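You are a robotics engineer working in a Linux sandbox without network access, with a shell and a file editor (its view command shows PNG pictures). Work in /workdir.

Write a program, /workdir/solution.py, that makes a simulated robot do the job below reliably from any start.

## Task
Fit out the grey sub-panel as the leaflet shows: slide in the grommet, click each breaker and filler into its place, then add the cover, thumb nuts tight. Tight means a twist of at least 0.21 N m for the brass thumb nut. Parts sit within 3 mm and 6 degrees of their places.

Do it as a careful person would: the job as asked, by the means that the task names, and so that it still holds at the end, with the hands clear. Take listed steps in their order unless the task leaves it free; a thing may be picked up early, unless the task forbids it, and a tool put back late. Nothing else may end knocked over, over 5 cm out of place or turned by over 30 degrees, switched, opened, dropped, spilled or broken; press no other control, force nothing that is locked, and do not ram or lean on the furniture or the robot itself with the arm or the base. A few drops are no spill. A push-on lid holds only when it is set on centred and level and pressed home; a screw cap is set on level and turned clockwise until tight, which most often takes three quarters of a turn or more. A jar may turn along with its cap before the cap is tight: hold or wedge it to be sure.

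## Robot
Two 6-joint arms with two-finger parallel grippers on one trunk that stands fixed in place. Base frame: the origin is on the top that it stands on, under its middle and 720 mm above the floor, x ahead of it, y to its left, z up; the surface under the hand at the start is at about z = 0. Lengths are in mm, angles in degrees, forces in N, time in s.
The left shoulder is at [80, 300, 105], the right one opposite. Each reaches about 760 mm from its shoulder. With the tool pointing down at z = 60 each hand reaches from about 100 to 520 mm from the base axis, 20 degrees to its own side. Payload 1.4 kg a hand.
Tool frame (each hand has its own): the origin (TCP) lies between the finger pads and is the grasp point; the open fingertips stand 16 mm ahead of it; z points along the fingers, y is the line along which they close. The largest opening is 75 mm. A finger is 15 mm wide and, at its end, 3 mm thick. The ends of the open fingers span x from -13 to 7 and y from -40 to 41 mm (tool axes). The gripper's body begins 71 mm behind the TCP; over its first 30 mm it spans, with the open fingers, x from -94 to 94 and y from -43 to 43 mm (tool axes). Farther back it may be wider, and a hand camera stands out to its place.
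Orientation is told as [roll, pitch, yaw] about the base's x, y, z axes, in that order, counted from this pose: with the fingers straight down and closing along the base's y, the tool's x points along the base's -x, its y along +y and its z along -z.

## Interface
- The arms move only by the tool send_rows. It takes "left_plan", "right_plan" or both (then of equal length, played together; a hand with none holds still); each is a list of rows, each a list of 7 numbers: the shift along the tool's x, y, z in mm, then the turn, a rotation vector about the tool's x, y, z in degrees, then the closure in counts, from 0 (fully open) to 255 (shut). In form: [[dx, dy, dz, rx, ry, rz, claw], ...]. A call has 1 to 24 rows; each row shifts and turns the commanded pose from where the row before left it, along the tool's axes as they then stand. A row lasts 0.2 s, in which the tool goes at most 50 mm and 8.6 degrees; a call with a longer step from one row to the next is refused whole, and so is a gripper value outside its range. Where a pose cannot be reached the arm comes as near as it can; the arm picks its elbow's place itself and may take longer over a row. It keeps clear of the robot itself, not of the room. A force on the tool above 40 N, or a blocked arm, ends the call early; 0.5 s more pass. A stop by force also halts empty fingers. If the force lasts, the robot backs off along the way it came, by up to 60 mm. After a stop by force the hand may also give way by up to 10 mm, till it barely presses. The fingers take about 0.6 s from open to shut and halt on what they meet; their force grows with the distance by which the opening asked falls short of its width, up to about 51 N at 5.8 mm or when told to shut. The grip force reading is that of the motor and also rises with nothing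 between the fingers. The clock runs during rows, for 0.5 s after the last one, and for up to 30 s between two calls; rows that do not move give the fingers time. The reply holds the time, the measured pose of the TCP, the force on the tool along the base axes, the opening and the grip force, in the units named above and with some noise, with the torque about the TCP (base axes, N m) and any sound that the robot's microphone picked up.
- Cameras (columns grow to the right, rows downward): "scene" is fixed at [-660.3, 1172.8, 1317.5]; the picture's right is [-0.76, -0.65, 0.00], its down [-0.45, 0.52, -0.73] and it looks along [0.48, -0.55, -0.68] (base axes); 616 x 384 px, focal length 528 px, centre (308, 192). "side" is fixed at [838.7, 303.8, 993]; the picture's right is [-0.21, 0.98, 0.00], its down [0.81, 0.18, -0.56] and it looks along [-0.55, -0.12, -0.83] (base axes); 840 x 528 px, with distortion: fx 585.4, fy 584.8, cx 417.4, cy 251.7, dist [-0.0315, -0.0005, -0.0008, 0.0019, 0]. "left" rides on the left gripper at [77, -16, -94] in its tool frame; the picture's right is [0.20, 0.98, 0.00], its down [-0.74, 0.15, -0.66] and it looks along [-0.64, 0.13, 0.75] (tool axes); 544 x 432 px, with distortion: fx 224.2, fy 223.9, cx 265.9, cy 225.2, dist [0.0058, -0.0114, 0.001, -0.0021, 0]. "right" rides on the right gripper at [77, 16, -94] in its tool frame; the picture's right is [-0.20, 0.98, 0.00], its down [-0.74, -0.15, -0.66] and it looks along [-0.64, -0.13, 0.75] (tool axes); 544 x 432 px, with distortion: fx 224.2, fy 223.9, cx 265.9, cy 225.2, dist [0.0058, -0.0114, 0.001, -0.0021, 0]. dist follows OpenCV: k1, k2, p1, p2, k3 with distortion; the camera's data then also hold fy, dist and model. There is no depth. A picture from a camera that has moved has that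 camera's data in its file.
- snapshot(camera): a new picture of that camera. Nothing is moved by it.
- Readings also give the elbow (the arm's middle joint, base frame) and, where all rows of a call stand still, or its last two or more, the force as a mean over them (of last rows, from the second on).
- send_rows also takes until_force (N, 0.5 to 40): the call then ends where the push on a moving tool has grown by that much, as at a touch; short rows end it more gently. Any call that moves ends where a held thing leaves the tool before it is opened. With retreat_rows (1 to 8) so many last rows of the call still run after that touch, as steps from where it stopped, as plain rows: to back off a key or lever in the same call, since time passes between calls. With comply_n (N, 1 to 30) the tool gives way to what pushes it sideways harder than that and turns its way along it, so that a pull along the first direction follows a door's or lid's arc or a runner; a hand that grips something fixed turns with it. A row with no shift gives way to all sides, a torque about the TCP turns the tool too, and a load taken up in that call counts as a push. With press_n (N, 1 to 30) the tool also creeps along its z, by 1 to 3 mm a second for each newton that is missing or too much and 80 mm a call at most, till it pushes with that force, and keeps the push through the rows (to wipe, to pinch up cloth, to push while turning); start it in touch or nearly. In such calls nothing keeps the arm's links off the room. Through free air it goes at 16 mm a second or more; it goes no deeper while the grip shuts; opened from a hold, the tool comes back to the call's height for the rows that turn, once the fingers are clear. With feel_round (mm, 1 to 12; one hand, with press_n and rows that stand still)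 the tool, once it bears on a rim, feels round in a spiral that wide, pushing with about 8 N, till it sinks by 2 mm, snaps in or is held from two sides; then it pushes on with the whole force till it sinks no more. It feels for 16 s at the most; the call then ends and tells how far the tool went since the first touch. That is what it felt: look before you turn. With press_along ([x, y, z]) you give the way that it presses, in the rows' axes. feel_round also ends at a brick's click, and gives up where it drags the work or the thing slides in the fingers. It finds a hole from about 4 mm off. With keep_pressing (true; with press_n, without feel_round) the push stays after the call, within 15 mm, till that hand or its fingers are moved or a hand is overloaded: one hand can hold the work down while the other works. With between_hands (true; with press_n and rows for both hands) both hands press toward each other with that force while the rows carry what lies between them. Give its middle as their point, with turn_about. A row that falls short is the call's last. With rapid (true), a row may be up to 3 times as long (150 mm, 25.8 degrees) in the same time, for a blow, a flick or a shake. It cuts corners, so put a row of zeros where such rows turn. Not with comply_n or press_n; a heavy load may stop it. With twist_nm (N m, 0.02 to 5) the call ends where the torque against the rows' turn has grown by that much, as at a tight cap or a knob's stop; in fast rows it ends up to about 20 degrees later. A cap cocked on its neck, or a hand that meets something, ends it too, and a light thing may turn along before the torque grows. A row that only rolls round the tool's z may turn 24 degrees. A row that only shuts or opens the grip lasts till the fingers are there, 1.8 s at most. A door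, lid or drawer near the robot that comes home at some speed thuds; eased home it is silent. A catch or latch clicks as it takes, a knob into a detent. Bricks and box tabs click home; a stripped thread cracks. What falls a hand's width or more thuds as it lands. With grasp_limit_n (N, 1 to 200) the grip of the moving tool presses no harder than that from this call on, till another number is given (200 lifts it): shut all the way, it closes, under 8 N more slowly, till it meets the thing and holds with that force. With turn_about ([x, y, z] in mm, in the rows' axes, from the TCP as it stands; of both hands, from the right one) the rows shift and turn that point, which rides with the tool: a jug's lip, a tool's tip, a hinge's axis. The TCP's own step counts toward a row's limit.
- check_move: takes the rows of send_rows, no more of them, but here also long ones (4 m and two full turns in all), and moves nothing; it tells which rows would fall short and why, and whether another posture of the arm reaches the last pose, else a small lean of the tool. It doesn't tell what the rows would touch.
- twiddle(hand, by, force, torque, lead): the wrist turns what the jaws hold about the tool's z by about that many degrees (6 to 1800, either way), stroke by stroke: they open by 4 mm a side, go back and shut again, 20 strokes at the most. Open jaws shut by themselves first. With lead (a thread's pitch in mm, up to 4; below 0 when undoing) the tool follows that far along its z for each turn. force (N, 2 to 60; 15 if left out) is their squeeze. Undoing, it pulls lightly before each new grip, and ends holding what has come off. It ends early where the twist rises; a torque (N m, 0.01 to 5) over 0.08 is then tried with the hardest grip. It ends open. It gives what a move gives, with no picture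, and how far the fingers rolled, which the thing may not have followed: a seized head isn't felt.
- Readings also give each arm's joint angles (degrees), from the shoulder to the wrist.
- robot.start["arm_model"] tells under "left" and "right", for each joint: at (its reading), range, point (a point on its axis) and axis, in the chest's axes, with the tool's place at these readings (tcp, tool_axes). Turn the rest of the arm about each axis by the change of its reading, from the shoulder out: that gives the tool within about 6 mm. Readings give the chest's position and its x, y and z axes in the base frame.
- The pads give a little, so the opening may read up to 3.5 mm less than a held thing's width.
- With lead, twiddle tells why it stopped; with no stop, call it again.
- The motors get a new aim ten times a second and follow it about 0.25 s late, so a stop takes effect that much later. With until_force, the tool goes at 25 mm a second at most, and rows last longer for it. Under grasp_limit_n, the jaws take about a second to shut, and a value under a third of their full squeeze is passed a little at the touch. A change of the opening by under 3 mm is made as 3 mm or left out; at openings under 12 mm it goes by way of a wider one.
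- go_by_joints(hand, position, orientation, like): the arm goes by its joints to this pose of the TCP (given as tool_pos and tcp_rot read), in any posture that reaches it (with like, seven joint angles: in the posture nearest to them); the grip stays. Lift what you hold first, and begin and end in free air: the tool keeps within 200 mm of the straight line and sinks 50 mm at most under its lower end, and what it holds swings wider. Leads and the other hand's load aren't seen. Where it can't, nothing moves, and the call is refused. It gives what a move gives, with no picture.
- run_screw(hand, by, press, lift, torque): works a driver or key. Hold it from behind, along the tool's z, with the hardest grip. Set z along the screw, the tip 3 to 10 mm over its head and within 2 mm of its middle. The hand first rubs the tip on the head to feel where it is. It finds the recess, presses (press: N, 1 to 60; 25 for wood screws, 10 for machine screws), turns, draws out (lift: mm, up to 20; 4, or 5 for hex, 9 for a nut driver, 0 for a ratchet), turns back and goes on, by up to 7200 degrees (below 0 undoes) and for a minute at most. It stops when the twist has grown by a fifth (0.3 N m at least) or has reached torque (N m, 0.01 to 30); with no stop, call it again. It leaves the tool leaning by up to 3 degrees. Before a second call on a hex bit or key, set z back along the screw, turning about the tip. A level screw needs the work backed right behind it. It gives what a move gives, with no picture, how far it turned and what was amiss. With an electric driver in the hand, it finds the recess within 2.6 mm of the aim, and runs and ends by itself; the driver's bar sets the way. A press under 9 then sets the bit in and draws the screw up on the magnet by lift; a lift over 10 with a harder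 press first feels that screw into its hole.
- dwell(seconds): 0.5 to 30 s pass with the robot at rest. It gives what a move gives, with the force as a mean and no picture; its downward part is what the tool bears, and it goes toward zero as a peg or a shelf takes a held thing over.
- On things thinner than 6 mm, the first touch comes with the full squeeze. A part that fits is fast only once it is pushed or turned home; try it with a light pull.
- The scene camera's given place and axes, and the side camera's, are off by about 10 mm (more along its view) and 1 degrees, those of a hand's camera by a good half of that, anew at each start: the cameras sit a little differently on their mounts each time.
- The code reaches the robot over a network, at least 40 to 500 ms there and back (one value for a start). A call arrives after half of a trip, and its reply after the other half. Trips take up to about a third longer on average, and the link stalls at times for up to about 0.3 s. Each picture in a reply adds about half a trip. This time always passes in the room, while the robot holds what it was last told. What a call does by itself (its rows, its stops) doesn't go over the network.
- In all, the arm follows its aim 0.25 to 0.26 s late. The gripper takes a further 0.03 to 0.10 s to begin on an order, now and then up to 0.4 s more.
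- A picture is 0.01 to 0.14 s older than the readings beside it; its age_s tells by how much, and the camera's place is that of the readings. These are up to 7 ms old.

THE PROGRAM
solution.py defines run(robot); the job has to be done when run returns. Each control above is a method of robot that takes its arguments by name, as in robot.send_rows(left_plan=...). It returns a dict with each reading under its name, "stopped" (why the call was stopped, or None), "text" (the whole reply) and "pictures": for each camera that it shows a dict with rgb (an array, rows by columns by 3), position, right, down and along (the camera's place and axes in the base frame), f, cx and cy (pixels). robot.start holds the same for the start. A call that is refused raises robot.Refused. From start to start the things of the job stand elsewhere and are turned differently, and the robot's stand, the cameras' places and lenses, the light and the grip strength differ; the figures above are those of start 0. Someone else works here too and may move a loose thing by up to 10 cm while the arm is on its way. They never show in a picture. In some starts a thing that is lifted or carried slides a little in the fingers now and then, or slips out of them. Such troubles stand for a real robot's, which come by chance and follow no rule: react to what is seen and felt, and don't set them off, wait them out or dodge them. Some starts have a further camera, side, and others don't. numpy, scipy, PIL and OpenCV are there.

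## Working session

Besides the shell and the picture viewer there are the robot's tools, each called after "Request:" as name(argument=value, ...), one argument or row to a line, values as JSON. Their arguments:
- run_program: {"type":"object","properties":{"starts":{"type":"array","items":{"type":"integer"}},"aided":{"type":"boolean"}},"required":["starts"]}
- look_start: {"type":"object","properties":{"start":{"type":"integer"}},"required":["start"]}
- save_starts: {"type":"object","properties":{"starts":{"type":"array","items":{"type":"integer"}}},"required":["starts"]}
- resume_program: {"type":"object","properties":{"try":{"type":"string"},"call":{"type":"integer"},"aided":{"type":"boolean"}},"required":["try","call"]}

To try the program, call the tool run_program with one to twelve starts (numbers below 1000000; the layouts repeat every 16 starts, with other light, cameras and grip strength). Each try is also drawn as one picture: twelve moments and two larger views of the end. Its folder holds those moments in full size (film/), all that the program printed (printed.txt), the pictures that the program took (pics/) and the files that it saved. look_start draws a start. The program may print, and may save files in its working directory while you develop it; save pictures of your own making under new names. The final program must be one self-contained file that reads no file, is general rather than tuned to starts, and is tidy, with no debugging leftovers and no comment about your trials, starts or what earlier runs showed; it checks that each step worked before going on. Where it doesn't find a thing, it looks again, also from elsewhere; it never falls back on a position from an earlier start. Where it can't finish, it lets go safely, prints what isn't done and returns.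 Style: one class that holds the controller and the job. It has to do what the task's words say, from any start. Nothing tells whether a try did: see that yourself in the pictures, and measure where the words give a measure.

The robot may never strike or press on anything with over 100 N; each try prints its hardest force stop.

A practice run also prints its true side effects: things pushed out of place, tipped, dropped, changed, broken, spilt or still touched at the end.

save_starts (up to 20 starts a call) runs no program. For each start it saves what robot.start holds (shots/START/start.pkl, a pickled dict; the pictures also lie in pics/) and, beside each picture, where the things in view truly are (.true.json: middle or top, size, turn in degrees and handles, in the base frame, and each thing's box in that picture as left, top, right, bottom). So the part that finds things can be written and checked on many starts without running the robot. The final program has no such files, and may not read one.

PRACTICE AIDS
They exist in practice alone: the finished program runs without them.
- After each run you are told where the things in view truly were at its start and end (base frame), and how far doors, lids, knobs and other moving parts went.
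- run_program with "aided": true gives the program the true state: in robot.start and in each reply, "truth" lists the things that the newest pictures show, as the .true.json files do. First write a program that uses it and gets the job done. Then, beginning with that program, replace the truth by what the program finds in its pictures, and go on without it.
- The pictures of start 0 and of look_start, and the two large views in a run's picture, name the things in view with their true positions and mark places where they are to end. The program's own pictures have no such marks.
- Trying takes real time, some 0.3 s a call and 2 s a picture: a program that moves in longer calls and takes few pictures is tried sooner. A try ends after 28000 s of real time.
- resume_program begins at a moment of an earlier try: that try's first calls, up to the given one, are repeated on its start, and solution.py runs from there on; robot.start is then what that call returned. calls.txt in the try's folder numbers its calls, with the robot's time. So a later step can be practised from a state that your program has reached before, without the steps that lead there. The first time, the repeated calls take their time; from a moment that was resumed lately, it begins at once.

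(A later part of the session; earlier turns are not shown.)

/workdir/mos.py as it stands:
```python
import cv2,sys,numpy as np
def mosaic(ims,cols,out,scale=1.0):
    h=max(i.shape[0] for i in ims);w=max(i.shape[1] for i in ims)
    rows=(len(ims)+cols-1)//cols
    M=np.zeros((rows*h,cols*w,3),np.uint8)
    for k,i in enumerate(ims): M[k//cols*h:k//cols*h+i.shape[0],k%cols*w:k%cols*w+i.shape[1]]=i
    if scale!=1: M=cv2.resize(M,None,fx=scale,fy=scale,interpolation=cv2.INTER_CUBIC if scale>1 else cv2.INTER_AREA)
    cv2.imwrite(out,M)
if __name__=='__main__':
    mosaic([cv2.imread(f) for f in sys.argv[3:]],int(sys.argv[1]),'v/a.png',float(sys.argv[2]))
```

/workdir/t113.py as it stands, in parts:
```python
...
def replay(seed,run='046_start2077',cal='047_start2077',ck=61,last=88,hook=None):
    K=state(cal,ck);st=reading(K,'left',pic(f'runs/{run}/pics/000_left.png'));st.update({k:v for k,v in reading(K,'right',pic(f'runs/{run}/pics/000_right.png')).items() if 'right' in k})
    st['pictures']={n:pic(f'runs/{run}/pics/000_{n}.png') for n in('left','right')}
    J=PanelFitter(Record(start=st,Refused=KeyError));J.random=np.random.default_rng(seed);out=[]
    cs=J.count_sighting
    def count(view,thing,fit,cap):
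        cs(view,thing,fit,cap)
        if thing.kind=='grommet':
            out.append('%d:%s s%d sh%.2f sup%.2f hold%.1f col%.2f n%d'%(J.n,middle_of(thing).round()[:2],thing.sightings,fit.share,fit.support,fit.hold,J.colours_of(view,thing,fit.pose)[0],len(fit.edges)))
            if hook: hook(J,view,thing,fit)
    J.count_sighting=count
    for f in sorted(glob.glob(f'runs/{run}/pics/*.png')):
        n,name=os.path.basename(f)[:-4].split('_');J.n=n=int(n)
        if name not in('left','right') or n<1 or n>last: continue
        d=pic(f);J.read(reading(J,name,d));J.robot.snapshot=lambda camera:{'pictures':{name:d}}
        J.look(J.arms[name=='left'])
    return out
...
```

Request:
run_program(
  starts=[3005,3008,3009,3011,3012,3014,3016,3018,3020,3021,3022,3023],
)

```text
start 3005: the program ran to its end; ended at 1832 s after 1042 calls; force stops 1, the hardest at 40 N; side effects: none; picture: runs/049_start3005/film.png
truly, at the start (base frame, mm): black cable grommet middle [319.0, 695.0, 17.0], turned 154.0 degrees; grey panel cover middle [310.0, 425.0, 13.0], turned 0.0 degrees; green double breaker middle [105.0, 99.0, 25.0], turned -110.0 degrees; yellow single breaker middle [340.0, -197.0, 12.0], turned 162.0 degrees; blue single breaker middle [466.0, 107.0, 12.0], turned -2.0 degrees; yellow single breaker middle [171.0, -93.0, 12.0], turned -127.0 degrees; white blank filler middle [374.0, -301.0, 12.0], turned -68.0 degrees; blue single breaker middle [238.0, -362.0, 12.0], turned -155.0 degrees; white blank filler middle [352.0, -67.0, 12.0], turned 2.0 degrees; yellow single breaker middle [66.0, -146.0, 12.0], turned 23.0 degrees; blue single breaker middle [461.0, -60.0, 12.0], turned -121.0 degrees; red double breaker middle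 [462.0, -198.0, 25.0], turned -45.0 degrees; brass thumb nut middle [385.0, 284.0, 9.0], turned -85.0 degrees; brass thumb nut middle [406.0, 591.0, 9.0], turned -64.0 degrees; leaflet middle [620.0, 136.0, 133.0], turned -90.0 degrees
truly, at the end (base frame, mm): black cable grommet middle [188.0, 140.0, 39.0], turned 90.0 degrees; grey panel cover middle [294.0, 141.0, 69.0], turned -90.0 degrees; green double breaker middle [339.0, 191.0, 45.0], turned -90.0 degrees; yellow single breaker middle [340.0, 153.0, 45.0], turned -90.0 degrees; blue single breaker middle [250.0, 128.0, 45.0], turned -89.0 degrees; yellow single breaker middle [339.0, 102.0, 45.0], turned -90.0 degrees; white blank filler middle [250.0, 179.0, 41.0], turned -90.0 degrees; blue single breaker middle [250.0, 204.0, 45.0], turned -90.0 degrees; white blank filler middle [340.0, 77.0, 42.0], turned -90.0 degrees; yellow single breaker middle [250.0, 154.0, 45.0], turned -90.0 degrees; blue single breaker middle [340.0, 128.0, 45.0], turned -90.0 degrees; red double breaker middle [250.0, 89.0, 45.0], turned 90.0 degrees; brass thumb nut middle [295.0, 243.0, 68.0], turned -162.0 degrees; brass thumb nut middle [295.0, 37.0, 68.0], turned -147.0 degrees; handle dome middle [245.0, -805.0, 16.0], turned -90.0 degrees
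A nut is tight, at 0.38 N m.
A nut is tight, at 0.53 N m.

start 3008: the program ran to its end; ended at 373 s after 155 calls; force stops 0; side effects: none; picture: runs/049_start3008/film.png
truly, at the start (base frame, mm): black cable grommet middle [161.0, 609.0, 17.0], turned 90.0 degrees; grey panel cover middle [289.0, 421.0, 13.0], turned 7.0 degrees; green double breaker middle [449.0, 169.0, 25.0], turned -121.0 degrees; yellow single breaker middle [396.0, -35.0, 12.0], turned 110.0 degrees; blue single breaker middle [514.0, -158.0, 12.0], turned 167.0 degrees; yellow single breaker middle [127.0, -11.0, 12.0], turned 150.0 degrees; white blank filler middle [133.0, -126.0, 12.0], turned 40.0 degrees; blue single breaker middle [400.0, -186.0, 12.0], turned 41.0 degrees; white blank filler middle [286.0, -271.0, 12.0], turned -174.0 degrees; yellow single breaker middle [276.0, -114.0, 12.0], turned 156.0 degrees; blue single breaker middle [115.0, 126.0, 12.0], turned 104.0 degrees; red double breaker middle [234.0, -368.0, 25.0], turned 114.0 degrees; brass thumb nut middle [536.0, 489.0, 9.0], turned -58.0 degrees; brass thumb nut middle [509.0, 405.0, 9.0], turned -110.0 degrees; leaflet middle [609.0, 141.0, 133.0], turned -91.0 degrees
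truly, at the end (base frame, mm): black cable grommet middle [497.0, 537.0, 7.0], turned -180.0 degrees; grey panel cover middle [289.0, 421.0, 13.0], turned 7.0 degrees; green double breaker middle [449.0, 169.0, 25.0], turned -121.0 degrees; yellow single breaker middle [396.0, -35.0, 12.0], turned 110.0 degrees; yellow single breaker middle [127.0, -11.0, 12.0], turned 150.0 degrees; white blank filler middle [133.0, -126.0, 12.0], turned 40.0 degrees; blue single breaker middle [400.0, -186.0, 12.0], turned 41.0 degrees; white blank filler middle [286.0, -271.0, 12.0], turned -174.0 degrees; yellow single breaker middle [276.0, -114.0, 12.0], turned 156.0 degrees; blue single breaker middle [115.0, 126.0, 12.0], turned 104.0 degrees; red double breaker middle [234.0, -368.0, 25.0], turned 114.0 degrees; brass thumb nut middle [537.0, 490.0, 9.0], turned -60.0 degrees; brass thumb nut middle [509.0, 405.0, 9.0], turned -110.0 degrees; handle dome middle [245.0, -805.0, 16.0], turned -90.0 degrees
Trouble: the grommet has slipped out of the fingers.
Trouble: the grommet lies badly in the fingers.
Trouble: there is no spot to leave the grommet.
Trouble: there is no spot to leave the grommet.
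Trouble: there is no spot to leave the grommet.
Trouble: there is no spot to leave the grommet.
Trouble: there is no spot to leave the grommet.
Trouble: there is no spot to leave the grommet.
Trouble: there is no spot to leave the grommet.
Trouble: there is no spot to leave the grommet.
Trouble: there is no spot to leave the grommet.
Trouble: there is no spot to leave the grommet.
Trouble: there is no spot to leave the grommet.
Trouble: there is no spot to leave the grommet.
Trouble: there is no spot to leave the grommet.
Trouble: there is no spot to leave the grommet.
Trouble: there is no spot to leave the grommet.
Trouble: there is no spot to leave the grommet.
Trouble: there is no spot to leave the grommet.
Stopped: there is no spot to leave the grommet. Not done: grommet, green, yellow, blue, yellow, white, blue, white, yellow, blue, red, cover, nut, nut, parking the arms
The left hand is not clear: there is no spot to leave the grommet.
The left hand is not clear: there is no spot to leave the grommet.

start 3009: the program ran to its end; ended at 2327 s after 1086 calls; force stops 0; side effects: none; picture: runs/049_start3009/film.png
truly, at the start (base frame, mm): black cable grommet middle [187.0, -5.0, 17.0], turned 16.0 degrees; grey panel cover middle [364.0, 133.0, 13.0], turned 0.0 degrees; green double breaker middle [109.0, -474.0, 25.0], turned -87.0 degrees; yellow single breaker middle [180.0, -615.0, 12.0], turned -44.0 degrees; blue single breaker middle [530.0, -519.0, 12.0], turned -75.0 degrees; yellow single breaker middle [463.0, -88.0, 12.0], turned -42.0 degrees; white blank filler middle [389.0, -442.0, 12.0], turned 29.0 degrees; blue single breaker middle [288.0, -458.0, 12.0], turned 59.0 degrees; white blank filler middle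 [457.0, -632.0, 12.0], turned -178.0 degrees; yellow single breaker middle [186.0, -356.0, 12.0], turned 137.0 degrees; blue single breaker middle [386.0, -352.0, 12.0], turned -81.0 degrees; red double breaker middle [480.0, -357.0, 25.0], turned 85.0 degrees; brass thumb nut middle [369.0, -17.0, 9.0], turned 24.0 degrees; brass thumb nut middle [189.0, 302.0, 9.0], turned -76.0 degrees
truly, at the end (base frame, mm): black cable grommet middle [189.0, -160.0, 39.0], turned 90.0 degrees; grey panel cover middle [296.0, -160.0, 69.0], turned 90.0 degrees; green double breaker middle [340.0, -109.0, 45.0], turned -90.0 degrees; yellow single breaker middle [340.0, -197.0, 45.0], turned 90.0 degrees; blue single breaker middle [250.0, -172.0, 45.0], turned -90.0 degrees; yellow single breaker middle [250.0, -147.0, 45.0], turned 90.0 degrees; white blank filler middle [340.0, -223.0, 42.0], turned 90.0 degrees; blue single breaker middle [340.0, -172.0, 45.0], turned -90.0 degrees; white blank filler middle [250.0, -121.0, 42.0], turned -90.0 degrees; yellow single breaker middle [340.0, -147.0, 45.0], turned -90.0 degrees; blue single breaker middle [250.0, -95.0, 45.0], turned 90.0 degrees; red double breaker middle [249.0, -211.0, 45.0], turned 90.0 degrees; brass thumb nut middle [295.0, -57.0, 68.0], turned -37.0 degrees; brass thumb nut middle [295.0, -263.0, 68.0], turned -7.0 degrees
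Trouble: the grommet is not where it was.
Trouble: the grommet is not where it was.
Trouble: the green has slipped out of the fingers.
Trouble: the white has slipped out of the fingers.
Trouble: the yellow has slipped out of the fingers.
A nut is tight, at 0.37 N m.
A nut is tight, at 0.40 N m.

start 3011: the program ran to its end; ended at 1928 s after 1038 calls; force stops 0; side effects: none; picture: runs/049_start3011/film.png
truly, at the start (base frame, mm): black cable grommet middle [71.0, 500.0, 17.0], turned -76.0 degrees; grey panel cover middle [351.0, 455.0, 13.0], turned -11.0 degrees; green double breaker middle [247.0, -83.0, 25.0], turned 15.0 degrees; yellow single breaker middle [289.0, -191.0, 12.0], turned 12.0 degrees; blue single breaker middle [187.0, -307.0, 12.0], turned -158.0 degrees; yellow single breaker middle [451.0, -290.0, 12.0], turned 143.0 degrees; white blank filler middle [465.0, 98.0, 12.0], turned -106.0 degrees; blue single breaker middle [298.0, -313.0, 12.0], turned -170.0 degrees; white blank filler middle [385.0, -149.0, 12.0], turned 147.0 degrees; yellow single breaker middle [436.0, 12.0, 12.0], turned -88.0 degrees; blue single breaker middle [135.0, -168.0, 12.0], turned 21.0 degrees; red double breaker middle [124.0, -59.0, 25.0], turned 56.0 degrees; brass thumb nut middle [331.0, 655.0, 9.0], turned 93.0 degrees; brass thumb nut middle [153.0, 611.0, 9.0], turned -64.0 degrees; leaflet middle [619.0, 126.0, 133.0], turned -91.0 degrees
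truly, at the end (base frame, mm): black cable grommet middle [188.0, 141.0, 39.0], turned 90.0 degrees; grey panel cover middle [296.0, 139.0, 69.0], turned -90.0 degrees; green double breaker middle [340.0, 191.0, 45.0], turned 90.0 degrees; yellow single breaker middle [340.0, 103.0, 46.0], turned -90.0 degrees; blue single breaker middle [250.0, 127.0, 45.0], turned -90.0 degrees; yellow single breaker middle [340.0, 153.0, 45.0], turned 90.0 degrees; white blank filler middle [339.0, 77.0, 42.0], turned 90.0 degrees; blue single breaker middle [250.0, 204.0, 45.0], turned -90.0 degrees; white blank filler middle [250.0, 179.0, 41.0], turned -90.0 degrees; yellow single breaker middle [249.0, 154.0, 46.0], turned -90.0 degrees; blue single breaker middle [341.0, 128.0, 45.0], turned -90.0 degrees; red double breaker middle [250.0, 90.0, 45.0], turned -90.0 degrees; brass thumb nut middle [295.0, 37.0, 68.0], turned 55.0 degrees; brass thumb nut middle [295.0, 243.0, 68.0], turned -127.0 degrees; handle dome middle [245.0, -805.0, 16.0], turned -90.0 degrees
Trouble: the green has slipped out of the fingers.
Trouble: the red has slipped out of the fingers.
A nut is tight, at 0.40 N m.
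A nut is tight, at 0.39 N m.

start 3012: the program ran to its end; ended at 1992 s after 1040 calls; force stops 1, the hardest at 43 N; side effects: none; picture: runs/049_start3012/film.png
truly, at the start (base frame, mm): black cable grommet middle [354.0, 372.0, 17.0], turned 34.0 degrees; grey panel cover middle [293.0, 220.0, 13.0], turned -3.0 degrees; green double breaker middle [210.0, -388.0, 25.0], turned -124.0 degrees; yellow single breaker middle [414.0, -462.0, 12.0], turned -137.0 degrees; blue single breaker middle [307.0, -393.0, 12.0], turned 59.0 degrees; yellow single breaker middle [453.0, -179.0, 12.0], turned -66.0 degrees; white blank filler middle [436.0, -71.0, 12.0], turned -150.0 degrees; blue single breaker middle [159.0, -288.0, 12.0], turned -100.0 degrees; white blank filler middle [316.0, -519.0, 12.0], turned 14.0 degrees; yellow single breaker middle [115.0, -2.0, 12.0], turned 162.0 degrees; blue single breaker middle [328.0, -283.0, 12.0], turned -162.0 degrees; red double breaker middle [412.0, -297.0, 25.0], turned 5.0 degrees; brass thumb nut middle [459.0, 157.0, 9.0], turned -11.0 degrees; brass thumb nut middle [425.0, 397.0, 9.0], turned 140.0 degrees; leaflet middle [604.0, -85.0, 133.0], turned -90.0 degrees
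truly, at the end (base frame, mm): black cable grommet middle [189.0, -60.0, 39.0], turned -90.0 degrees; grey panel cover middle [295.0, -59.0, 69.0], turned -90.0 degrees; green double breaker middle [340.0, -8.0, 46.0], turned -90.0 degrees; yellow single breaker middle [340.0, -98.0, 45.0], turned -91.0 degrees; blue single breaker middle [250.0, 5.0, 45.0], turned -90.0 degrees; yellow single breaker middle [250.0, -46.0, 45.0], turned 90.0 degrees; white blank filler middle [250.0, -21.0, 42.0], turned 90.0 degrees; blue single breaker middle [250.0, -72.0, 45.0], turned -90.0 degrees; white blank filler middle [340.0, -124.0, 42.0], turned -90.0 degrees; yellow single breaker middle [340.0, -47.0, 45.0], turned 90.0 degrees; blue single breaker middle [340.0, -72.0, 45.0], turned -90.0 degrees; red double breaker middle [250.0, -111.0, 45.0], turned -90.0 degrees; brass thumb nut middle [295.0, -163.0, 68.0], turned -146.0 degrees; brass thumb nut middle [295.0, 43.0, 68.0], turned 9.0 degrees
Trouble: the yellow is not where it was.
A nut is tight, at 0.45 N m.
A nut is tight, at 0.39 N m.

start 3014: the program ran to its end; ended at 3027 s after 1577 calls; force stops 0; side effects: none; picture: runs/049_start3014/film.png
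truly, at the start (base frame, mm): black cable grommet middle [246.0, 546.0, 17.0], turned -123.0 degrees; grey panel cover middle [394.0, 383.0, 13.0], turned 4.0 degrees; green double breaker middle [436.0, -53.0, 25.0], turned 104.0 degrees; yellow single breaker middle [346.0, -282.0, 12.0], turned 11.0 degrees; blue single breaker middle [81.0, -152.0, 12.0], turned 2.0 degrees; yellow single breaker middle [372.0, -172.0, 12.0], turned 56.0 degrees; white blank filler middle [244.0, -212.0, 12.0], turned -126.0 degrees; blue single breaker middle [430.0, -388.0, 12.0], turned 167.0 degrees; white blank filler middle [230.0, -406.0, 12.0], turned -79.0 degrees; yellow single breaker middle [460.0, 42.0, 12.0], turned -173.0 degrees; blue single breaker middle [110.0, -8.0, 12.0], turned 47.0 degrees; red double breaker middle [496.0, -227.0, 25.0], turned -50.0 degrees; brass thumb nut middle [440.0, 548.0, 9.0], turned 73.0 degrees; brass thumb nut middle [456.0, 201.0, 9.0], turned -32.0 degrees; leaflet middle [619.0, 40.0, 133.0], turned -90.0 degrees
truly, at the end (base frame, mm): black cable grommet middle [189.0, 40.0, 39.0], turned 90.0 degrees; grey panel cover middle [294.0, 41.0, 69.0], turned -90.0 degrees; green double breaker middle [340.0, 91.0, 45.0], turned 90.0 degrees; yellow single breaker middle [340.0, 3.0, 46.0], turned -90.0 degrees; blue single breaker middle [250.0, 28.0, 45.0], turned -90.0 degrees; yellow single breaker middle [340.0, 53.0, 45.0], turned 90.0 degrees; white blank filler middle [340.0, -23.0, 42.0], turned -90.0 degrees; blue single breaker middle [340.0, 28.0, 45.0], turned -90.0 degrees; white blank filler middle [250.0, 79.0, 41.0], turned -90.0 degrees; yellow single breaker middle [250.0, 53.0, 45.0], turned 90.0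 degrees; blue single breaker middle [250.0, 104.0, 45.0], turned 90.0 degrees; red double breaker middle [250.0, -11.0, 46.0], turned -90.0 degrees; brass thumb nut middle [295.0, -63.0, 68.0], turned -129.0 degrees; brass thumb nut middle [295.0, 143.0, 68.0], turned 105.0 degrees
Trouble: the green has slipped out of the fingers.
Trouble: the green has slipped out of the fingers.
Trouble: the blue has slipped out of the fingers.
Trouble: the blue has slipped out of the fingers.
Trouble: the blue has slipped out of the fingers.
Trouble: the fingers do not get to the blue.
Trouble: the red has slipped out of the fingers.
A nut is tight, at 0.48 N m.
A nut is tight, at 0.39 N m.

start 3016: the program ran to its end; ended at 2065 s after 1072 calls; force stops 0; side effects: none; picture: runs/049_start3016/film.png
truly, at the start (base frame, mm): black cable grommet middle [372.0, 644.0, 17.0], turned -40.0 degrees; grey panel cover middle [276.0, 457.0, 13.0], turned 8.0 degrees; green double breaker middle [434.0, -149.0, 25.0], turned -1.0 degrees; yellow single breaker middle [143.0, -212.0, 12.0], turned -162.0 degrees; blue single breaker middle [311.0, -106.0, 12.0], turned -47.0 degrees; yellow single breaker middle [466.0, 106.0, 12.0], turned -172.0 degrees; white blank filler middle [108.0, -77.0, 12.0], turned 122.0 degrees; blue single breaker middle [442.0, -360.0, 12.0], turned -58.0 degrees; white blank filler middle [261.0, -207.0, 12.0], turned -51.0 degrees; yellow single breaker middle [333.0, -346.0, 12.0], turned -133.0 degrees; blue single breaker middle [126.0, 38.0, 12.0], turned -85.0 degrees; red double breaker middle [424.0, -43.0, 25.0], turned -29.0 degrees; brass thumb nut middle [470.0, 292.0, 9.0], turned 173.0 degrees; brass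 thumb nut middle [118.0, 635.0, 9.0], turned -27.0 degrees; leaflet middle [619.0, 140.0, 133.0], turned -90.0 degrees
truly, at the end (base frame, mm): black cable grommet middle [188.0, 139.0, 39.0], turned 90.0 degrees; grey panel cover middle [296.0, 140.0, 69.0], turned -90.0 degrees; green double breaker middle [340.0, 191.0, 45.0], turned 90.0 degrees; yellow single breaker middle [340.0, 103.0, 45.0], turned -90.0 degrees; blue single breaker middle [340.0, 128.0, 45.0], turned 89.0 degrees; yellow single breaker middle [250.0, 154.0, 45.0], turned -90.0 degrees; white blank filler middle [340.0, 77.0, 42.0], turned -89.0 degrees; blue single breaker middle [250.0, 128.0, 45.0], turned -90.0 degrees; white blank filler middle [250.0, 179.0, 41.0], turned -90.0 degrees; yellow single breaker middle [340.0, 153.0, 45.0], turned 90.0 degrees; blue single breaker middle [250.0, 204.0, 45.0], turned -90.0 degrees; red double breaker middle [250.0, 89.0, 45.0], turned -90.0 degrees; brass thumb nut middle [295.0, 243.0, 68.0], turned 82.0 degrees; brass thumb nut middle [295.0, 37.0, 68.0], turned -56.0 degrees; handle dome middle [245.0, -805.0, 16.0], turned -90.0 degrees
Trouble: the grommet is not where it was.
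Trouble: the yellow has slipped out of the fingers.
A nut is tight, at 0.52 N m.
A nut is tight, at 0.37 N m.

start 3018: the program ran to its end; ended at 2058 s after 992 calls; force stops 0; side effects: none; picture: runs/049_start3018/film.png
truly, at the start (base frame, mm): black cable grommet middle [111.0, 674.0, 17.0], turned -161.0 degrees; grey panel cover middle [317.0, 635.0, 13.0], turned 167.0 degrees; green double breaker middle [360.0, 105.0, 25.0], turned 168.0 degrees; yellow single breaker middle [353.0, -38.0, 12.0], turned 11.0 degrees; blue single breaker middle [516.0, 51.0, 12.0], turned -166.0 degrees; yellow single breaker middle [271.0, 127.0, 12.0], turned -105.0 degrees; white blank filler middle [456.0, 222.0, 12.0], turned -44.0 degrees; blue single breaker middle [155.0, -17.0, 12.0], turned -30.0 degrees; white blank filler middle [287.0, -131.0, 12.0], turned 5.0 degrees; yellow single breaker middle [468.0, -47.0, 12.0], turned -123.0 degrees; blue single breaker middle [462.0, 355.0, 12.0], turned -157.0 degrees; red double breaker middle [108.0, 144.0, 25.0], turned -127.0 degrees; brass thumb nut middle [270.0, 821.0, 9.0], turned -59.0 degrees; brass thumb nut middle [99.0, 556.0, 9.0], turned 116.0 degrees; leaflet middle [619.0, 340.0, 133.0], turned -90.0 degrees; handle dome middle [330.0, -605.0, 16.0], turned -90.0 degrees
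truly, at the end (base frame, mm): black cable grommet middle [188.0, 340.0, 39.0], turned -90.0 degrees; grey panel cover middle [295.0, 340.0, 69.0], turned -90.0 degrees; green double breaker middle [340.0, 391.0, 45.0], turned -90.0 degrees; yellow single breaker middle [250.0, 354.0, 45.0], turned 90.0 degrees; blue single breaker middle [340.0, 328.0, 45.0], turned 90.0 degrees; yellow single breaker middle [340.0, 353.0, 45.0], turned -90.0 degrees; white blank filler middle [250.0, 379.0, 41.0], turned 90.0 degrees; blue single breaker middle [250.0, 404.0, 45.0], turned -90.0 degrees; white blank filler middle [340.0, 277.0, 41.0], turned 90.0 degrees; yellow single breaker middle [339.0, 303.0, 45.0], turned -90.0 degrees; blue single breaker middle [250.0, 328.0, 45.0], turned 90.0 degrees; red double breaker middle [250.0, 289.0, 45.0], turned 90.0 degrees; brass thumb nut middle [295.0, 237.0, 68.0], turned 88.0 degrees; brass thumb nut middle [295.0, 443.0, 68.0], turned 37.0 degrees; handle dome middle [245.0, -605.0, 16.0], turned -90.0 degrees; handle dome middle [330.0, -605.0, 16.0], turned -90.0 degrees
Trouble: the blue is not where it was.
Trouble: the blue has slipped out of the fingers.
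Trouble: the blue has slipped out of the fingers.
A nut is tight, at 0.41 N m.
A nut is tight, at 0.42 N m.

start 3020: the program ran to its end; ended at 1946 s after 1094 calls; force stops 0; side effects: none; picture: runs/049_start3020/film.png
truly, at the start (base frame, mm): black cable grommet middle [305.0, 291.0, 17.0], turned -27.0 degrees; grey panel cover middle [314.0, 120.0, 13.0], turned 6.0 degrees; green double breaker middle [508.0, -537.0, 25.0], turned -59.0 degrees; yellow single breaker middle [171.0, -493.0, 12.0], turned -23.0 degrees; blue single breaker middle [298.0, -481.0, 12.0], turned 175.0 degrees; yellow single breaker middle [128.0, -117.0, 12.0], turned 128.0 degrees; white blank filler middle [254.0, -376.0, 12.0], turned -81.0 degrees; blue single breaker middle [139.0, -623.0, 12.0], turned -24.0 degrees; white blank filler middle [296.0, -569.0, 12.0], turned -178.0 degrees; yellow single breaker middle [149.0, -210.0, 12.0], turned 81.0 degrees; blue single breaker middle [461.0, -303.0, 12.0], turned 20.0 degrees; red double breaker middle [421.0, -437.0, 25.0], turned -144.0 degrees; brass thumb nut middle [294.0, 376.0, 9.0], turned -40.0 degrees; brass thumb nut middle [487.0, 341.0, 9.0], turned -35.0 degrees; leaflet middle [619.0, -160.0, 133.0], turned -90.0 degrees
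truly, at the end (base frame, mm): black cable grommet middle [188.0, -160.0, 39.0], turned -90.0 degrees; grey panel cover middle [295.0, -159.0, 69.0], turned 90.0 degrees; green double breaker middle [340.0, -109.0, 45.0], turned -90.0 degrees; yellow single breaker middle [340.0, -146.0, 45.0], turned 90.0 degrees; blue single breaker middle [340.0, -172.0, 45.0], turned 90.0 degrees; yellow single breaker middle [340.0, -197.0, 45.0], turned -90.0 degrees; white blank filler middle [340.0, -223.0, 42.0], turned 90.0 degrees; blue single breaker middle [249.0, -172.0, 45.0], turned 90.0 degrees; white blank filler middle [250.0, -121.0, 42.0], turned -90.0 degrees; yellow single breaker middle [250.0, -146.0, 45.0], turned -90.0 degrees; blue single breaker middle [250.0, -95.0, 45.0], turned -91.0 degrees; red double breaker middle [250.0, -211.0, 45.0], turned 90.0 degrees; brass thumb nut middle [295.0, -57.0, 68.0], turned -145.0 degrees; brass thumb nut middle [295.0, -263.0, 68.0], turned -46.0 degrees
Trouble: the fingers do not get to the cover.
A nut is tight, at 0.41 N m.
A nut is tight, at 0.40 N m.

start 3021: the program ran to its end; ended at 4238 s after 1806 calls; force stops 12, the hardest at 41 N; side effects: none; picture: runs/049_start3021/film.png
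truly, at the start (base frame, mm): black cable grommet middle [319.0, 695.0, 17.0], turned 154.0 degrees; grey panel cover middle [310.0, 425.0, 13.0], turned 0.0 degrees; green double breaker middle [105.0, 99.0, 25.0], turned -110.0 degrees; yellow single breaker middle [340.0, -197.0, 12.0], turned 162.0 degrees; blue single breaker middle [466.0, 107.0, 12.0], turned -2.0 degrees; yellow single breaker middle [171.0, -93.0, 12.0], turned -127.0 degrees; white blank filler middle [374.0, -301.0, 12.0], turned -68.0 degrees; blue single breaker middle [238.0, -362.0, 12.0], turned -155.0 degrees; white blank filler middle [352.0, -67.0, 12.0], turned 2.0 degrees; yellow single breaker middle [66.0, -146.0, 12.0], turned 23.0 degrees; blue single breaker middle [461.0, -60.0, 12.0], turned -121.0 degrees; red double breaker middle [462.0, -198.0, 25.0], turned -45.0 degrees; brass thumb nut middle [385.0, 284.0, 9.0], turned -85.0 degrees; brass thumb nut middle [406.0, 591.0, 9.0], turned -64.0 degrees; leaflet middle [620.0, 136.0, 133.0], turned -90.0 degrees
truly, at the end (base frame, mm): black cable grommet middle [188.0, 139.0, 39.0], turned 90.0 degrees; grey panel cover middle [294.0, 141.0, 69.0], turned -90.0 degrees; green double breaker middle [340.0, 191.0, 45.0], turned -90.0 degrees; yellow single breaker middle [340.0, 153.0, 45.0], turned -90.0 degrees; blue single breaker middle [250.0, 204.0, 45.0], turned -90.0 degrees; yellow single breaker middle [339.0, 102.0, 45.0], turned -90.0 degrees; white blank filler middle [250.0, 179.0, 41.0], turned -90.0 degrees; blue single breaker middle [250.0, 128.0, 45.0], turned -90.0 degrees; white blank filler middle [340.0, 76.0, 42.0], turned -90.0 degrees; yellow single breaker middle [250.0, 153.0, 45.0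], turned -90.0 degrees; blue single breaker middle [340.0, 128.0, 45.0], turned -90.0 degrees; red double breaker middle [250.0, 89.0, 45.0], turned -90.0 degrees; brass thumb nut middle [295.0, 243.0, 68.0], turned 150.0 degrees; brass thumb nut middle [295.0, 37.0, 68.0], turned -49.0 degrees; handle dome middle [245.0, -805.0, 16.0], turned -90.0 degrees
A nut is tight, at 0.39 N m.
A nut is tight, at 0.37 N m.
Trouble: the nut is not in its place.
Trouble: the nut has slipped out of the fingers.
Trouble: the nut has slipped out of the fingers.
Trouble: the left hand has met something.
Trouble: the nut has slipped out of the fingers.
Trouble: the nut has slipped out of the fingers.
Trouble: the nut has slipped out of the fingers.
Trouble: the nut has slipped out of the fingers.
Trouble: the nut has slipped out of the fingers.
Trouble: the nut has slipped out of the fingers.
Trouble: the nut has slipped out of the fingers.
Trouble: the nut has slipped out of the fingers.
Trouble: the nut has slipped out of the fingers.
Trouble: the nut has slipped out of the fingers.
Trouble: the nut has slipped out of the fingers.
Trouble: the nut has slipped out of the fingers.
Trouble: the nut has slipped out of the fingers.
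Trouble: the nut has slipped out of the fingers.
Trouble: the nut has slipped out of the fingers.
Stopped: the nut has slipped out of the fingers. Not done: nut, parking the arms

start 3022: the program ran to its end; ended at 2328 s after 1002 calls; force stops 0; side effects: none; picture: runs/049_start3022/film.png
truly, at the start (base frame, mm): black cable grommet middle [503.0, 632.0, 17.0], turned -11.0 degrees; grey panel cover middle [274.0, 449.0, 13.0], turned -170.0 degrees; green double breaker middle [471.0, -51.0, 25.0], turned -10.0 degrees; yellow single breaker middle [355.0, -71.0, 12.0], turned 89.0 degrees; blue single breaker middle [141.0, 53.0, 12.0], turned 31.0 degrees; yellow single breaker middle [470.0, -157.0, 12.0], turned -173.0 degrees; white blank filler middle [380.0, -183.0, 12.0], turned 92.0 degrees; blue single breaker middle [133.0, -89.0, 12.0], turned -145.0 degrees; white blank filler middle [211.0, -337.0, 12.0], turned 126.0 degrees; yellow single breaker middle [455.0, 78.0, 12.0], turned -67.0 degrees; blue single breaker middle [430.0, -305.0, 12.0], turned -165.0 degrees; red double breaker middle [283.0, -190.0, 25.0], turned 123.0 degrees; brass thumb nut middle [563.0, 502.0, 9.0], turned 156.0 degrees; brass thumb nut middle [340.0, 624.0, 9.0], turned -61.0 degrees; leaflet middle [621.0, 142.0, 133.0], turned -90.0 degrees
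truly, at the end (base frame, mm): black cable grommet middle [188.0, 139.0, 39.0], turned -90.0 degrees; grey panel cover middle [296.0, 141.0, 69.0], turned 90.0 degrees; green double breaker middle [340.0, 191.0, 45.0], turned -90.0 degrees; yellow single breaker middle [340.0, 102.0, 45.0], turned 90.0 degrees; blue single breaker middle [250.0, 128.0, 45.0], turned -90.0 degrees; yellow single breaker middle [250.0, 153.0, 45.0], turned -90.0 degrees; white blank filler middle [340.0, 77.0, 42.0], turned -90.0 degrees; blue single breaker middle [340.0, 128.0, 45.0], turned -90.0 degrees; white blank filler middle [250.0, 178.0, 42.0], turned -90.0 degrees; yellow single breaker middle [340.0, 153.0, 45.0], turned -90.0 degrees; blue single breaker middle [250.0, 203.0, 45.0], turned -90.0 degrees; red double breaker middle [250.0, 89.0, 45.0], turned 90.0 degrees; brass thumb nut middle [295.0, 37.0, 68.0], turned -7.0 degrees; brass thumb nut middle [295.0, 243.0, 68.0], turned -72.0 degrees; handle dome middle [245.0, -805.0, 16.0], turned -90.0 degrees; handle dome middle [330.0, -805.0, 16.0], turned -90.0 degrees
A nut is tight, at 0.42 N m.
A nut is tight, at 0.44 N m.

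start 3023: the program ran to its end; ended at 873 s after 344 calls; force stops 0; side effects: none; picture: runs/049_start3023/film.png
truly, at the start (base frame, mm): black cable grommet middle [110.0, 515.0, 17.0], turned 114.0 degrees; grey panel cover middle [457.0, 546.0, 13.0], turned -1.0 degrees; green double breaker middle [307.0, -175.0, 25.0], turned -179.0 degrees; yellow single breaker middle [409.0, -108.0, 12.0], turned 18.0 degrees; blue single breaker middle [189.0, -374.0, 12.0], turned -177.0 degrees; yellow single breaker middle [227.0, -278.0, 12.0], turned 33.0 degrees; white blank filler middle [46.0, -112.0, 12.0], turned 148.0 degrees; blue single breaker middle [334.0, -282.0, 12.0], turned -147.0 degrees; white blank filler middle [75.0, 103.0, 12.0], turned -130.0 degrees; yellow single breaker middle [450.0, 25.0, 12.0], turned -111.0 degrees; blue single breaker middle [506.0, -141.0, 12.0], turned 139.0 degrees; red double breaker middle [303.0, -74.0, 25.0], turned -143.0 degrees; brass thumb nut middle [53.0, 508.0, 9.0], turned -83.0 degrees; brass thumb nut middle [267.0, 667.0, 9.0], turned -94.0 degrees; leaflet middle [622.0, 150.0, 133.0], turned -90.0 degrees
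truly, at the end (base frame, mm): black cable grommet middle [188.0, 141.0, 39.0], turned -90.0 degrees; grey panel cover middle [457.0, 546.0, 13.0], turned -1.0 degrees; green double breaker middle [258.0, -36.0, 30.0], turned 101.0 degrees; yellow single breaker middle [409.0, -108.0, 12.0], turned 18.0 degrees; blue single breaker middle [189.0, -374.0, 12.0], turned -177.0 degrees; yellow single breaker middle [227.0, -278.0, 12.0], turned 33.0 degrees; white blank filler middle [46.0, -112.0, 12.0], turned 148.0 degrees; blue single breaker middle [334.0, -282.0, 12.0], turned -147.0 degrees; white blank filler middle [75.0, 103.0, 12.0], turned -130.0 degrees; yellow single breaker middle [450.0, 25.0, 12.0], turned -111.0 degrees; blue single breaker middle [506.0, -141.0, 12.0], turned 139.0 degrees; red double breaker middle [311.0, -80.0, 25.0], turned 176.0 degrees; brass thumb nut middle [53.0, 508.0, 9.0], turned -83.0 degrees; brass thumb nut middle [267.0, 667.0, 9.0], turned -94.0 degrees; handle dome middle [245.0, -805.0, 16.0], turned -90.0 degrees
Trouble: the green has slipped out of the fingers.
Trouble: the green is not where it was.
Trouble: the green is not where it was.
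Trouble: the green is not where it was.
Trouble: the green is not where it was.
Trouble: the green is not where it was.
Trouble: the green is not where it was.
Trouble: the green is not where it was.
Trouble: the green is not where it was.
Trouble: the green is not where it was.
Trouble: the green is not where it was.
Trouble: the green is not where it was.
Trouble: the green is not where it was.
Trouble: the green is not where it was.
Trouble: the green is not where it was.
Trouble: the green is not where it was.
Trouble: the green is not where it was.
Trouble: the green is not where it was.
Trouble: the green is not where it was.
Stopped: the green is not where it was. Not done: green, yellow, blue, yellow, white, blue, white, yellow, blue, red, cover, nut, nut, parking the arms
```

```bash
cd /workdir; for s in 3008 3023; do ls runs/049_start$s/pics | grep png | sort -n | tail -n +28 | sed 's/_left.png/l/; s/_right.png/r/' | tr '\n' ' '; echo; done; cat src/g_plan.py
```

```text
072l 075l 077l 080l 082l 087l 090l 098l 101l 103l 105l 108l 110l 112l 115l 117l 120l 123l 126l 128l 132l 135l 141l 147l 152l 155l 162l 165l 166l 167l 168l 169l 170l 171l 172l 173l 174l 175l 176l 177l 179l 180l 181l 182l 183l 184l 185l 
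075l 078l 080l 083l 088r 090r 093r 098l 100l 102l 105l 107l 109l 112l 115l 118l 120l 123l 127l 136l 138l 146l 148l 158l 163r 167r 173r 181r 188l 191l 197l 199l 202l 204l 206l 208l 210l 215l 219l 226r 229r 236l 240l 243l 249r 253r 255r 260l 265l 268l 271l 276l 280l 282l 285l 289l 296r 299r 301r 308l 312l 318r 322r 327l 331l 334l 337l 340l 343l 348l 353l 357l 363r 366r 372l 377l 381l 384l 391r 

    # Planning which hand takes a thing how, and where it is set down on the way.

    def station_costs(self, arm, thing, pose, holds, lift, level):
        """The cost of taking or leaving the thing at a pose by each of the grasps; inf where that can't be done.

        The thing comes or goes by a lift, of which the first part is level."""
        grips = np.array([hold.tool for hold in holds])
        tools, openings = pose @ grips, np.array([hold.opening for hold in holds])
        obstacles = self.obstacles(None, thing)
        exact = self.joints_for(arm, np.stack([tools, shift(z=level) @ tools]))
        eased, leans = self.eased(arm, np.stack([tools @ shift(z=-BACK_OFF), shift(z=lift) @ tools]))
        slack = self.slack(arm, exact).min(0)
        good = (slack > 1) & np.isfinite(eased).all((0, 2)) & (leans[0] <= 16)
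        costs = np.full(len(holds), np.inf)
        if good.any():
            touch, backed, lifted, openings = exact[0, good], eased[0, good], eased[1, good], openings[good]
            widths = np.array([hold.width for hold in holds])[good]
            empty = self.clearance(arm, np.r_[touch, (touch + backed) / 2, backed], np.tile(openings, 3), obstacles)
            shut = self.clearance(arm, np.r_[touch, lifted], np.tile(widths, 2), obstacles)
            room = np.r_[empty, shut].reshape(5, -1).min(0)
            tips = carry(tools[good], np.array([(-7, 0, 16), (6, 0, 16)]))[..., Z].min(1)
            crowding = np.where(room > tips - 1.5, 0.3, 1) * 8 / room.clip(0.1)
            load = carry(self.links(arm, lifted)[:, 6] @ inverse(grips[good]), thing.shape.hull)
            before = room_around(carry(pose, thing.shape.hull), 0, obstacles).min()
            free = room_around(load, 0, obstacles).min(1) > (2 if level else min(2, before - 2))
            costs[good] = np.where((room > 1.5) & free, crowding + 3 / slack[good] + leans[:, good].sum(0) / 15, np.inf)
        return costs

    def screwing_costs(self, arm, place, tools):
        """The cost of running down a nut that is set on at each of these tool poses: the shorter the stroke, the more."""
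        costs = np.full(tools.shape[:-2], np.inf)
        for stroke in self.strokes(arm, place):
            costs[(tools[..., :3, X] @ stroke[:-1, :3, X].T).max(-1) > 0.995] = 150 / len(stroke)
        return costs

    def spots(self, thing, count, spare):
        """Random poses in which the thing could be left on the open table; if need be, also in unusual ways or as it is."""
        tumbles = [tumble for tumble, usual in TUMBLES[thing.kind] if usual or spare]
        tumbles += [flattened(thing.pose), *LEANS.get(thing.kind, [])] * spare
        rests = self.random.choice([resting(thing.kind, tumble) for tumble in tumbles], 4 * count)
        x, y, yaw = self.random.uniform((110, -450, 0), (480, 500, 360), (4 * count, 3)).T
        poses = shift(x, y + self.panel.pose[Y, 3]) @ turn(Z, yaw) @ rests
        obstacles, clear = self.obstacles(None, thing), []
        for part in np.array_split(poses, count // 50):
            outline = carry(part, thing.shape.footprint)
            outline[..., Z] = 2
            clear.append((room_around(outline, 0, obstacles).min(1) > 24) & (room_around(outline, 15, [self.panel]).min(1) > 30))
        return poses[np.concatenate(clear)][:count]

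    def plan(self, thing, place, spare=False):
        """The first move of the cheapest chain that brings the thing to its place, or with none out of the way."""
        holds = GRASPS[thing.kind] + (spare_grasps(thing, self.random) if spare else [])
        poses = np.concatenate([[thing.pose, *self.goals(place)] if place else [thing.pose], self.spots(thing, 700, spare)])
        middles, numbers = carry(poses, thing.shape.middle[None])[:, 0], np.arange(len(poses))
        is_goal = np.isin(numbers, (1, 2)) if place else norm(middles - middles[0]) > 150
        is_place = is_goal & bool(place)
        grips = np.array([hold.tool for hold in holds])
        costs = np.full((len(poses), len(self.arms), len(holds)), np.inf)
        possible = (poses[:, None, Z, :3] * grips[:, :3, Z]).sum(-1) < -0.65
        possible[is_place] &= [hold.fits for hold in holds]
        ups, tumbles = np.unique(poses[:, Z].round(2), axis=0, return_inverse=True)
        for a, arm in enumerate(self.arms):
            hand = arm.spheres[arm.spheres[:, 0] == 6]
            lowest = (carry(grips, hand[:, 1:4]) @ ups[:, :3].T + ups[:, 3] - hand[:, 4:5]).min(1).T[tumbles.ravel()]
            p, h = np.nonzero(possible & (lowest > 1.5) & (norm(middles[:, :2] - (60, arm.side * SHOULDER_Y)) < 670)[:, None])
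            slack = self.slack(arm, self.joints_for(arm, poses[p] @ grips[h]))
            costs[p, a, h] = np.where(slack > 1, 1 + 3 / slack.clip(1), np.inf)
        extra = np.zeros_like(costs) + [hold.cost for hold in holds]
        extra[is_place] += [hold.tilt / 5 for hold in holds]
        extra[1:] += (norm(middles[1:] - middles[0]) + norm(middles[1:] - middles[1]) * bool(place))[:, None, None] / 400
        extra[1:] += 8 * askew(thing.kind, poses[1:])[:, None, None]
        if place and place.kind == "nut":
            extra[is_place] += np.stack([self.screwing_costs(arm, place, poses[is_place, None] @ grips) for arm in self.arms], 1)
        for a, h in thing.failures:
            extra[0, a, h:h + 1] += 4 if thing.failures.count((a, h)) < 2 else np.inf
        checked = np.zeros(len(poses), bool)
        for trial in range(130):
            if trial == 110:
                costs[~checked] = np.inf
            total, steps = cheapest_chain((costs + extra).reshape(len(poses), -1), is_goal)
            if not np.isfinite(total):
                break
            unchecked = [p for p in [0] + [p for _, p in steps[::-1]] if not checked[p]]
            if not unchecked:
                (a, h), p = divmod(steps[0][0], len(holds)), steps[0][1]
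                barred = [end for end in (0, p) if not self.may_handle(self.arms[a], poses[end], holds[h])]
                if not barred:
                    return Record(thing=thing, arm=self.arms[a], hold=holds[h], choice=(a, h), pose=poses[p], last=is_place[p], cost=total)
                costs[barred, a, h] = np.inf
                continue
            p = unchecked[0]
            checked[p] = True
            for a, arm in enumerate(self.arms):
                left = np.flatnonzero(np.isfinite(costs[p, a]))
                if len(left):
                    heights = (place.lift, place.level) if is_place[p] else (LIFT, 0)
                    costs[p, a, left] = self.station_costs(arm, thing, poses[p], [holds[h] for h in left], *heights)
        return None

    def plan_set_down(self, arm):
        """A spot, a little away from here, at which the load can be left as it lies in the fingers."""
        thing = arm.load
        hold = Record(tool=inverse(thing.grip), width=thing.width, opening=min(thing.width + 16, OPEN_WIDTH))
        poses = self.spots(thing, 2000, True)
        tools = poses @ hold.tool
        good = (tools[:, Z, Z] < -0.5) & (self.slack(arm, self.joints_for(arm, tools)) > 4)
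        ways = np.abs(norm(tools[:, :3, 3] - self.tool(arm)[:3, 3]) - 160) + 300 * (1 - poses[:, Z, Z]) + 600 * askew(thing.kind, poses)
        for pose in poses[good][ways[good].argsort()[:80]]:
            cost = self.station_costs(arm, thing, shift(z=3) @ pose, [hold], LIFT, 0)[0]
            if np.isfinite(cost) and self.may_handle(arm, pose, hold):
                return Record(arm=arm, hold=hold, pose=pose)
        raise RuntimeError(f"there is no spot to leave the {thing.kind}")

    def pushing_hand(self, arm, thing, way, length):
        """The clearest poses of the shut hand for pushing a thing along a level way, and how clear they are."""
        obstacles, middle = self.obstacles(None, thing), middle_of(thing)
        back = middle - way * (200 - cast(middle - 200 * way, way[None], gather([thing]))[0][0])
        low, high = np.array([(-45, -45, -180, 7, 7), (45, 45, 180, 22, max(middle[Z], 10))])
        trials, best = self.random.uniform(low, high, (900, 5)), Record(room=-np.inf)
        for shrink in (0.1, 0.08, 0.06, 0.04, 0.02, 0):
            roll, pitch, yaw, gap, height = trials.T
            starts = (shift(*(back[:2] - np.outer(gap, way[:2])).T, height) @ turn(X, roll) @ turn(Y, pitch) @ turn(Z, yaw)
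                      @ DOWN @ shift(z=-16))
            ends = shift(*np.outer(way, length + gap - 5)) @ starts
            stations = [starts @ shift(z=-BACK_OFF), starts, (starts + ends) / 2, ends, ends @ shift(z=-BACK_OFF)]
            joints = self.joints_for(arm, np.stack(stations))
            good = np.flatnonzero(self.slack(arm, joints).min(0) > 2)[:100]
            if not len(good):
                break
            rooms = np.r_[self.clearance(arm, joints[:, good].reshape(-1, 6), 0, obstacles),
                          self.clearance(arm, joints[:2, good].reshape(-1, 6), 0, [thing])].reshape(7, -1).min(0)
            order = good[np.argsort(gap[good] / 10 + height[good] / 20 - rooms.clip(None, 6))[:6]]
            best = Record(room=rooms[good == order[0]][0], arm=arm, stations=[station[order[0]] for station in stations])
            nearby = self.random.choice(trials[order], 50) + self.random.normal(size=(50, 5)) * shrink * (high - low)
            trials = np.r_[trials[order], nearby.clip(low, high)]
        return best

    def plan_shove(self, thing):
        """A push with the shut fingertips that brings a thing to where it is easier to take."""
        obstacles, pushes, shoves = self.obstacles(None, thing), [], []
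        holds = [hold for hold in GRASPS[thing.kind] if (thing.pose @ hold.tool)[Z, Z] < -0.65]
        before = room_around(carry(thing.pose, thing.shape.hull), 0, obstacles).min()
        for heading, length in zip(*grid(np.arange(0, 360, 15), (45, 75, 110))):
            way = (self.panel.pose @ turn(Z, heading))[:3, X]
            poses = shift(*np.outer(way, np.linspace(10, length, 6))) @ thing.pose
            room = room_around(carry(poses, thing.shape.hull), 0, obstacles).min()
            if room > min(2, before - 2) and poses[-1, X, 3] > 50:
                chances = sum(np.isfinite(self.station_costs(arm, thing, poses[-1], holds, LIFT, 0)).sum() for arm in self.arms)
                merit = np.log(chances + 0.1) + min(room, 10) / 5 - length / 60 + self.random.random()
                pushes += [(merit, way, length, poses[-1])] * int(chances > 0)
        for _, way, length, pose in (8 * sorted(pushes, key=lambda push: -push[0]))[:24]:
            for shove in (self.pushing_hand(arm, thing, way, length) for arm in self.arms):
                shove.thing, shove.pose = thing, pose
                shoves += [shove] * int(shove.room > 0 and self.allowed(shove.arm, shove.stations, 0))
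            if any(shove.room > 4 for shove in shoves):
                break
        return max(shoves, key=lambda shove: shove.room, default=None)
```

```bash
cd /workdir && python3 mos.py 4 0.8 runs/049_start3008/pics/{080,082,087,090,098,101,126,132,135,141,147,152,155,162,165,185}_left.png && cp v/a.png v/f1.png; sed -n '/^def resting/,/^def row_of_places/p' src/b_shapes.py; grep -n -A3 '"grommet": shape' src/b_shapes.py
```

```text
def resting(kind, tumble):
    """The pose in which a thing, so tumbled, rests on the table over the origin."""
    corners = carry(tumble, SHAPES[kind].corners)
    low, high = corners.min(0), corners.max(0)
    return shift(*-(low + high)[:2] / 2, -low[Z]) @ tumble


def is_flat(pose):
    return np.abs(pose[Z, :3]).max() > 0.9999


def flattened(pose):
    """The pose, turned to lie flat on a face if it is within 20 degrees of that."""
    up = np.round(0.53 * pose[Z, :3])
    return nudge(pose, (0, 0, 0, *np.degrees(Rotation.align_vectors((0, 0, 1), pose[:3, :3] @ up)[0].as_rotvec()))) if up.any() else pose


def settled(form, pose):
    """The pose, flattened about the thing's middle and let down onto the table."""
    flat = flattened(pose @ shift(*form.middle)) @ shift(*-form.middle)
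    return shift(z=-carry(flat, form.corners)[:, Z].min()) @ flat


def askew(kind, poses):
    """For each pose: 0 in a usual way of resting, 1 in an unusual one, else 2."""
    misfits = [(np.minimum(norm(poses[:, Z, :3] - tumble[Z, :3]), norm(poses[:, Z, :3] * (-1, -1, 1) - tumble[Z, :3])), usual)
               for tumble, usual in TUMBLES[kind]]
    return np.min([np.where(misfit < 0.01, 1 - usual, 2) for misfit, usual in misfits], 0)


def grasps(frame, width, yaws, tilts, fitting_tilt=-1, aside=0, depth=6):
    """Grasps from above whose fingertips reach so deep past the frame's origin; at yaw 0 they close along its y."""
    return [Record(tool=frame @ turn(Z, yaw) @ DOWN @ shift(aside) @ turn(Y, tilt) @ shift(z=depth - 16), width=width,
                   opening=min(width + 22, OPEN_WIDTH), tilt=abs(tilt), fits=abs(tilt) <= fitting_tilt, cost=aside / 4)
            for yaw in yaws for tilt in sorted({*tilts, *np.negative(tilts)})]


def breaker_grasps(colour, poles):
    height = SHAPES[colour].corners[:, Z].max()
    return (grasps(shift(z=26), 58, (90, 270), (0, 8, 16, 30, 60, 75, 90, 105, 120, 135), 16)
            + grasps(shift(z=30), 58, (90, 270), (37, 42, 45, 48, 53))
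            + grasps(shift(z=31), 58, (90, 270), (0, 8, 16), 16, aside=12.3 * poles - 8.3)
            + grasps(shift(z=26), poles * PITCH - 0.8, (0, 180), (0, 20, 45, 70, 90, 110))
            + grasps(shift(z=height / 2) @ turn(X, 90), height, (0, 180), (0, 20, 40, 140, 160, 180)))


GRASPS = {
    **{colour: breaker_grasps(colour, poles) for colour, poles in POLES.items()},
    "grommet": grasps(shift(z=21), 14, (90, 270), (0, 10, 20, 32, 44), 10)
    + grasps(shift(z=24), 14, (90, 270), (20, 35), 35) + grasps(shift(z=19), 43, (0, 180), (0, 20, 45))
    + grasps(shift(z=24), 43, (0, 180), (41, 43, 45), depth=0) + grasps(shift(z=17), 43, (0, 180), (60, 75, 90, 105, 120), depth=1),
    "cover": grasps(shift(z=14.5), 12.5, (90, 270), (0, 10, 20, 30, 40), 40),
    "nut": grasps(shift(z=11), 28, range(0, 360, 30), (0,), 0) + grasps(shift(z=13), 28, range(0, 360, 30), (20, 35, 45))
    + grasps(shift(z=13), 28, (90, 270), (50, 55, 70, 90, 110)) + grasps(shift(z=8), 28, (90, 270), (140, 145, 160, 180), depth=3),
}


def spare_grasps(thing, random):
    """Random grasps from above by any two opposite faces, for a thing that lies in a tight spot or askew."""
    form, holds = thing.shape, []
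    solid = np.concatenate([carry(frame, np.transpose(grid(*(np.linspace(-size, size, int(size / 1.5) + 2) for size in half))))
                            for frame, half in zip(form.frames, form.half)])
    origins = random.choice(solid[norm(solid - form.middle) < 45], 9000)
    closings = random.choice(np.array([np.eye(4), turn(Z, 90), turn(X, 90)]), len(origins))
    tools = random.choice(form.frames, len(origins)) @ closings @ turn(Y, random.uniform(0, 360, len(origins)))
    tools[:, :3, 3] = origins
    tools = tools @ turn(Z, random.choice((0, 180), len(origins))) @ shift(z=-10)
    for tool in tools[(thing.pose @ tools)[:, Z, Z] < -0.65][:1000]:
        points = carry(inverse(tool), solid)
        x, y, z = points.T
        between = (z < 15) & (x < 5) & (x > np.interp(z, (-48, 16), (-62, -6)))
        low, high = y[between].min(initial=0), y[between].max(initial=0)
        pads = [points[between & (z > -8) & (np.abs(y - face) < 0.5), ::2] for face in (low, high)]
        if 6 < high - low < 66 and min(map(len, pads)) > 5 and z[(np.abs(x) < 94) & (np.abs(y) < 62)].min() > -45:
            patch = (np.minimum(pads[0].max(0), pads[1].max(0)) - np.maximum(pads[0].min(0), pads[1].min(0))).min()
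            margin = min(random.choice((9, 14, 22)), OPEN_WIDTH - high + low)
            holds += [Record(tool=tool @ shift(y=(low + high) / 2), width=high - low, opening=high - low + margin, tilt=0,
                             fits=False, cost=30 / max(patch, 1) + 20 / margin)] * int(patch > 4)
    return holds


def row_of_places(x, colours):
169:    "grommet": shape([("rubber", about(2.2), about(17.8), (3.5, 33.5))]
170-                     + [("rubber", (s * 2.2, s * 7), about(21.4), (0, 33.5)) for s in (-1, 1)]),
171-    "nut": shape(disc("brass", 13.4, (6.5, 18), 16) + disc("brass", 6.5, (0, 6.5), 6)),
172-    "leaflet": shape([("paper", (0, 3), about(210), (0, 301), shift(z=3) @ turn(Y, 30))]),
```

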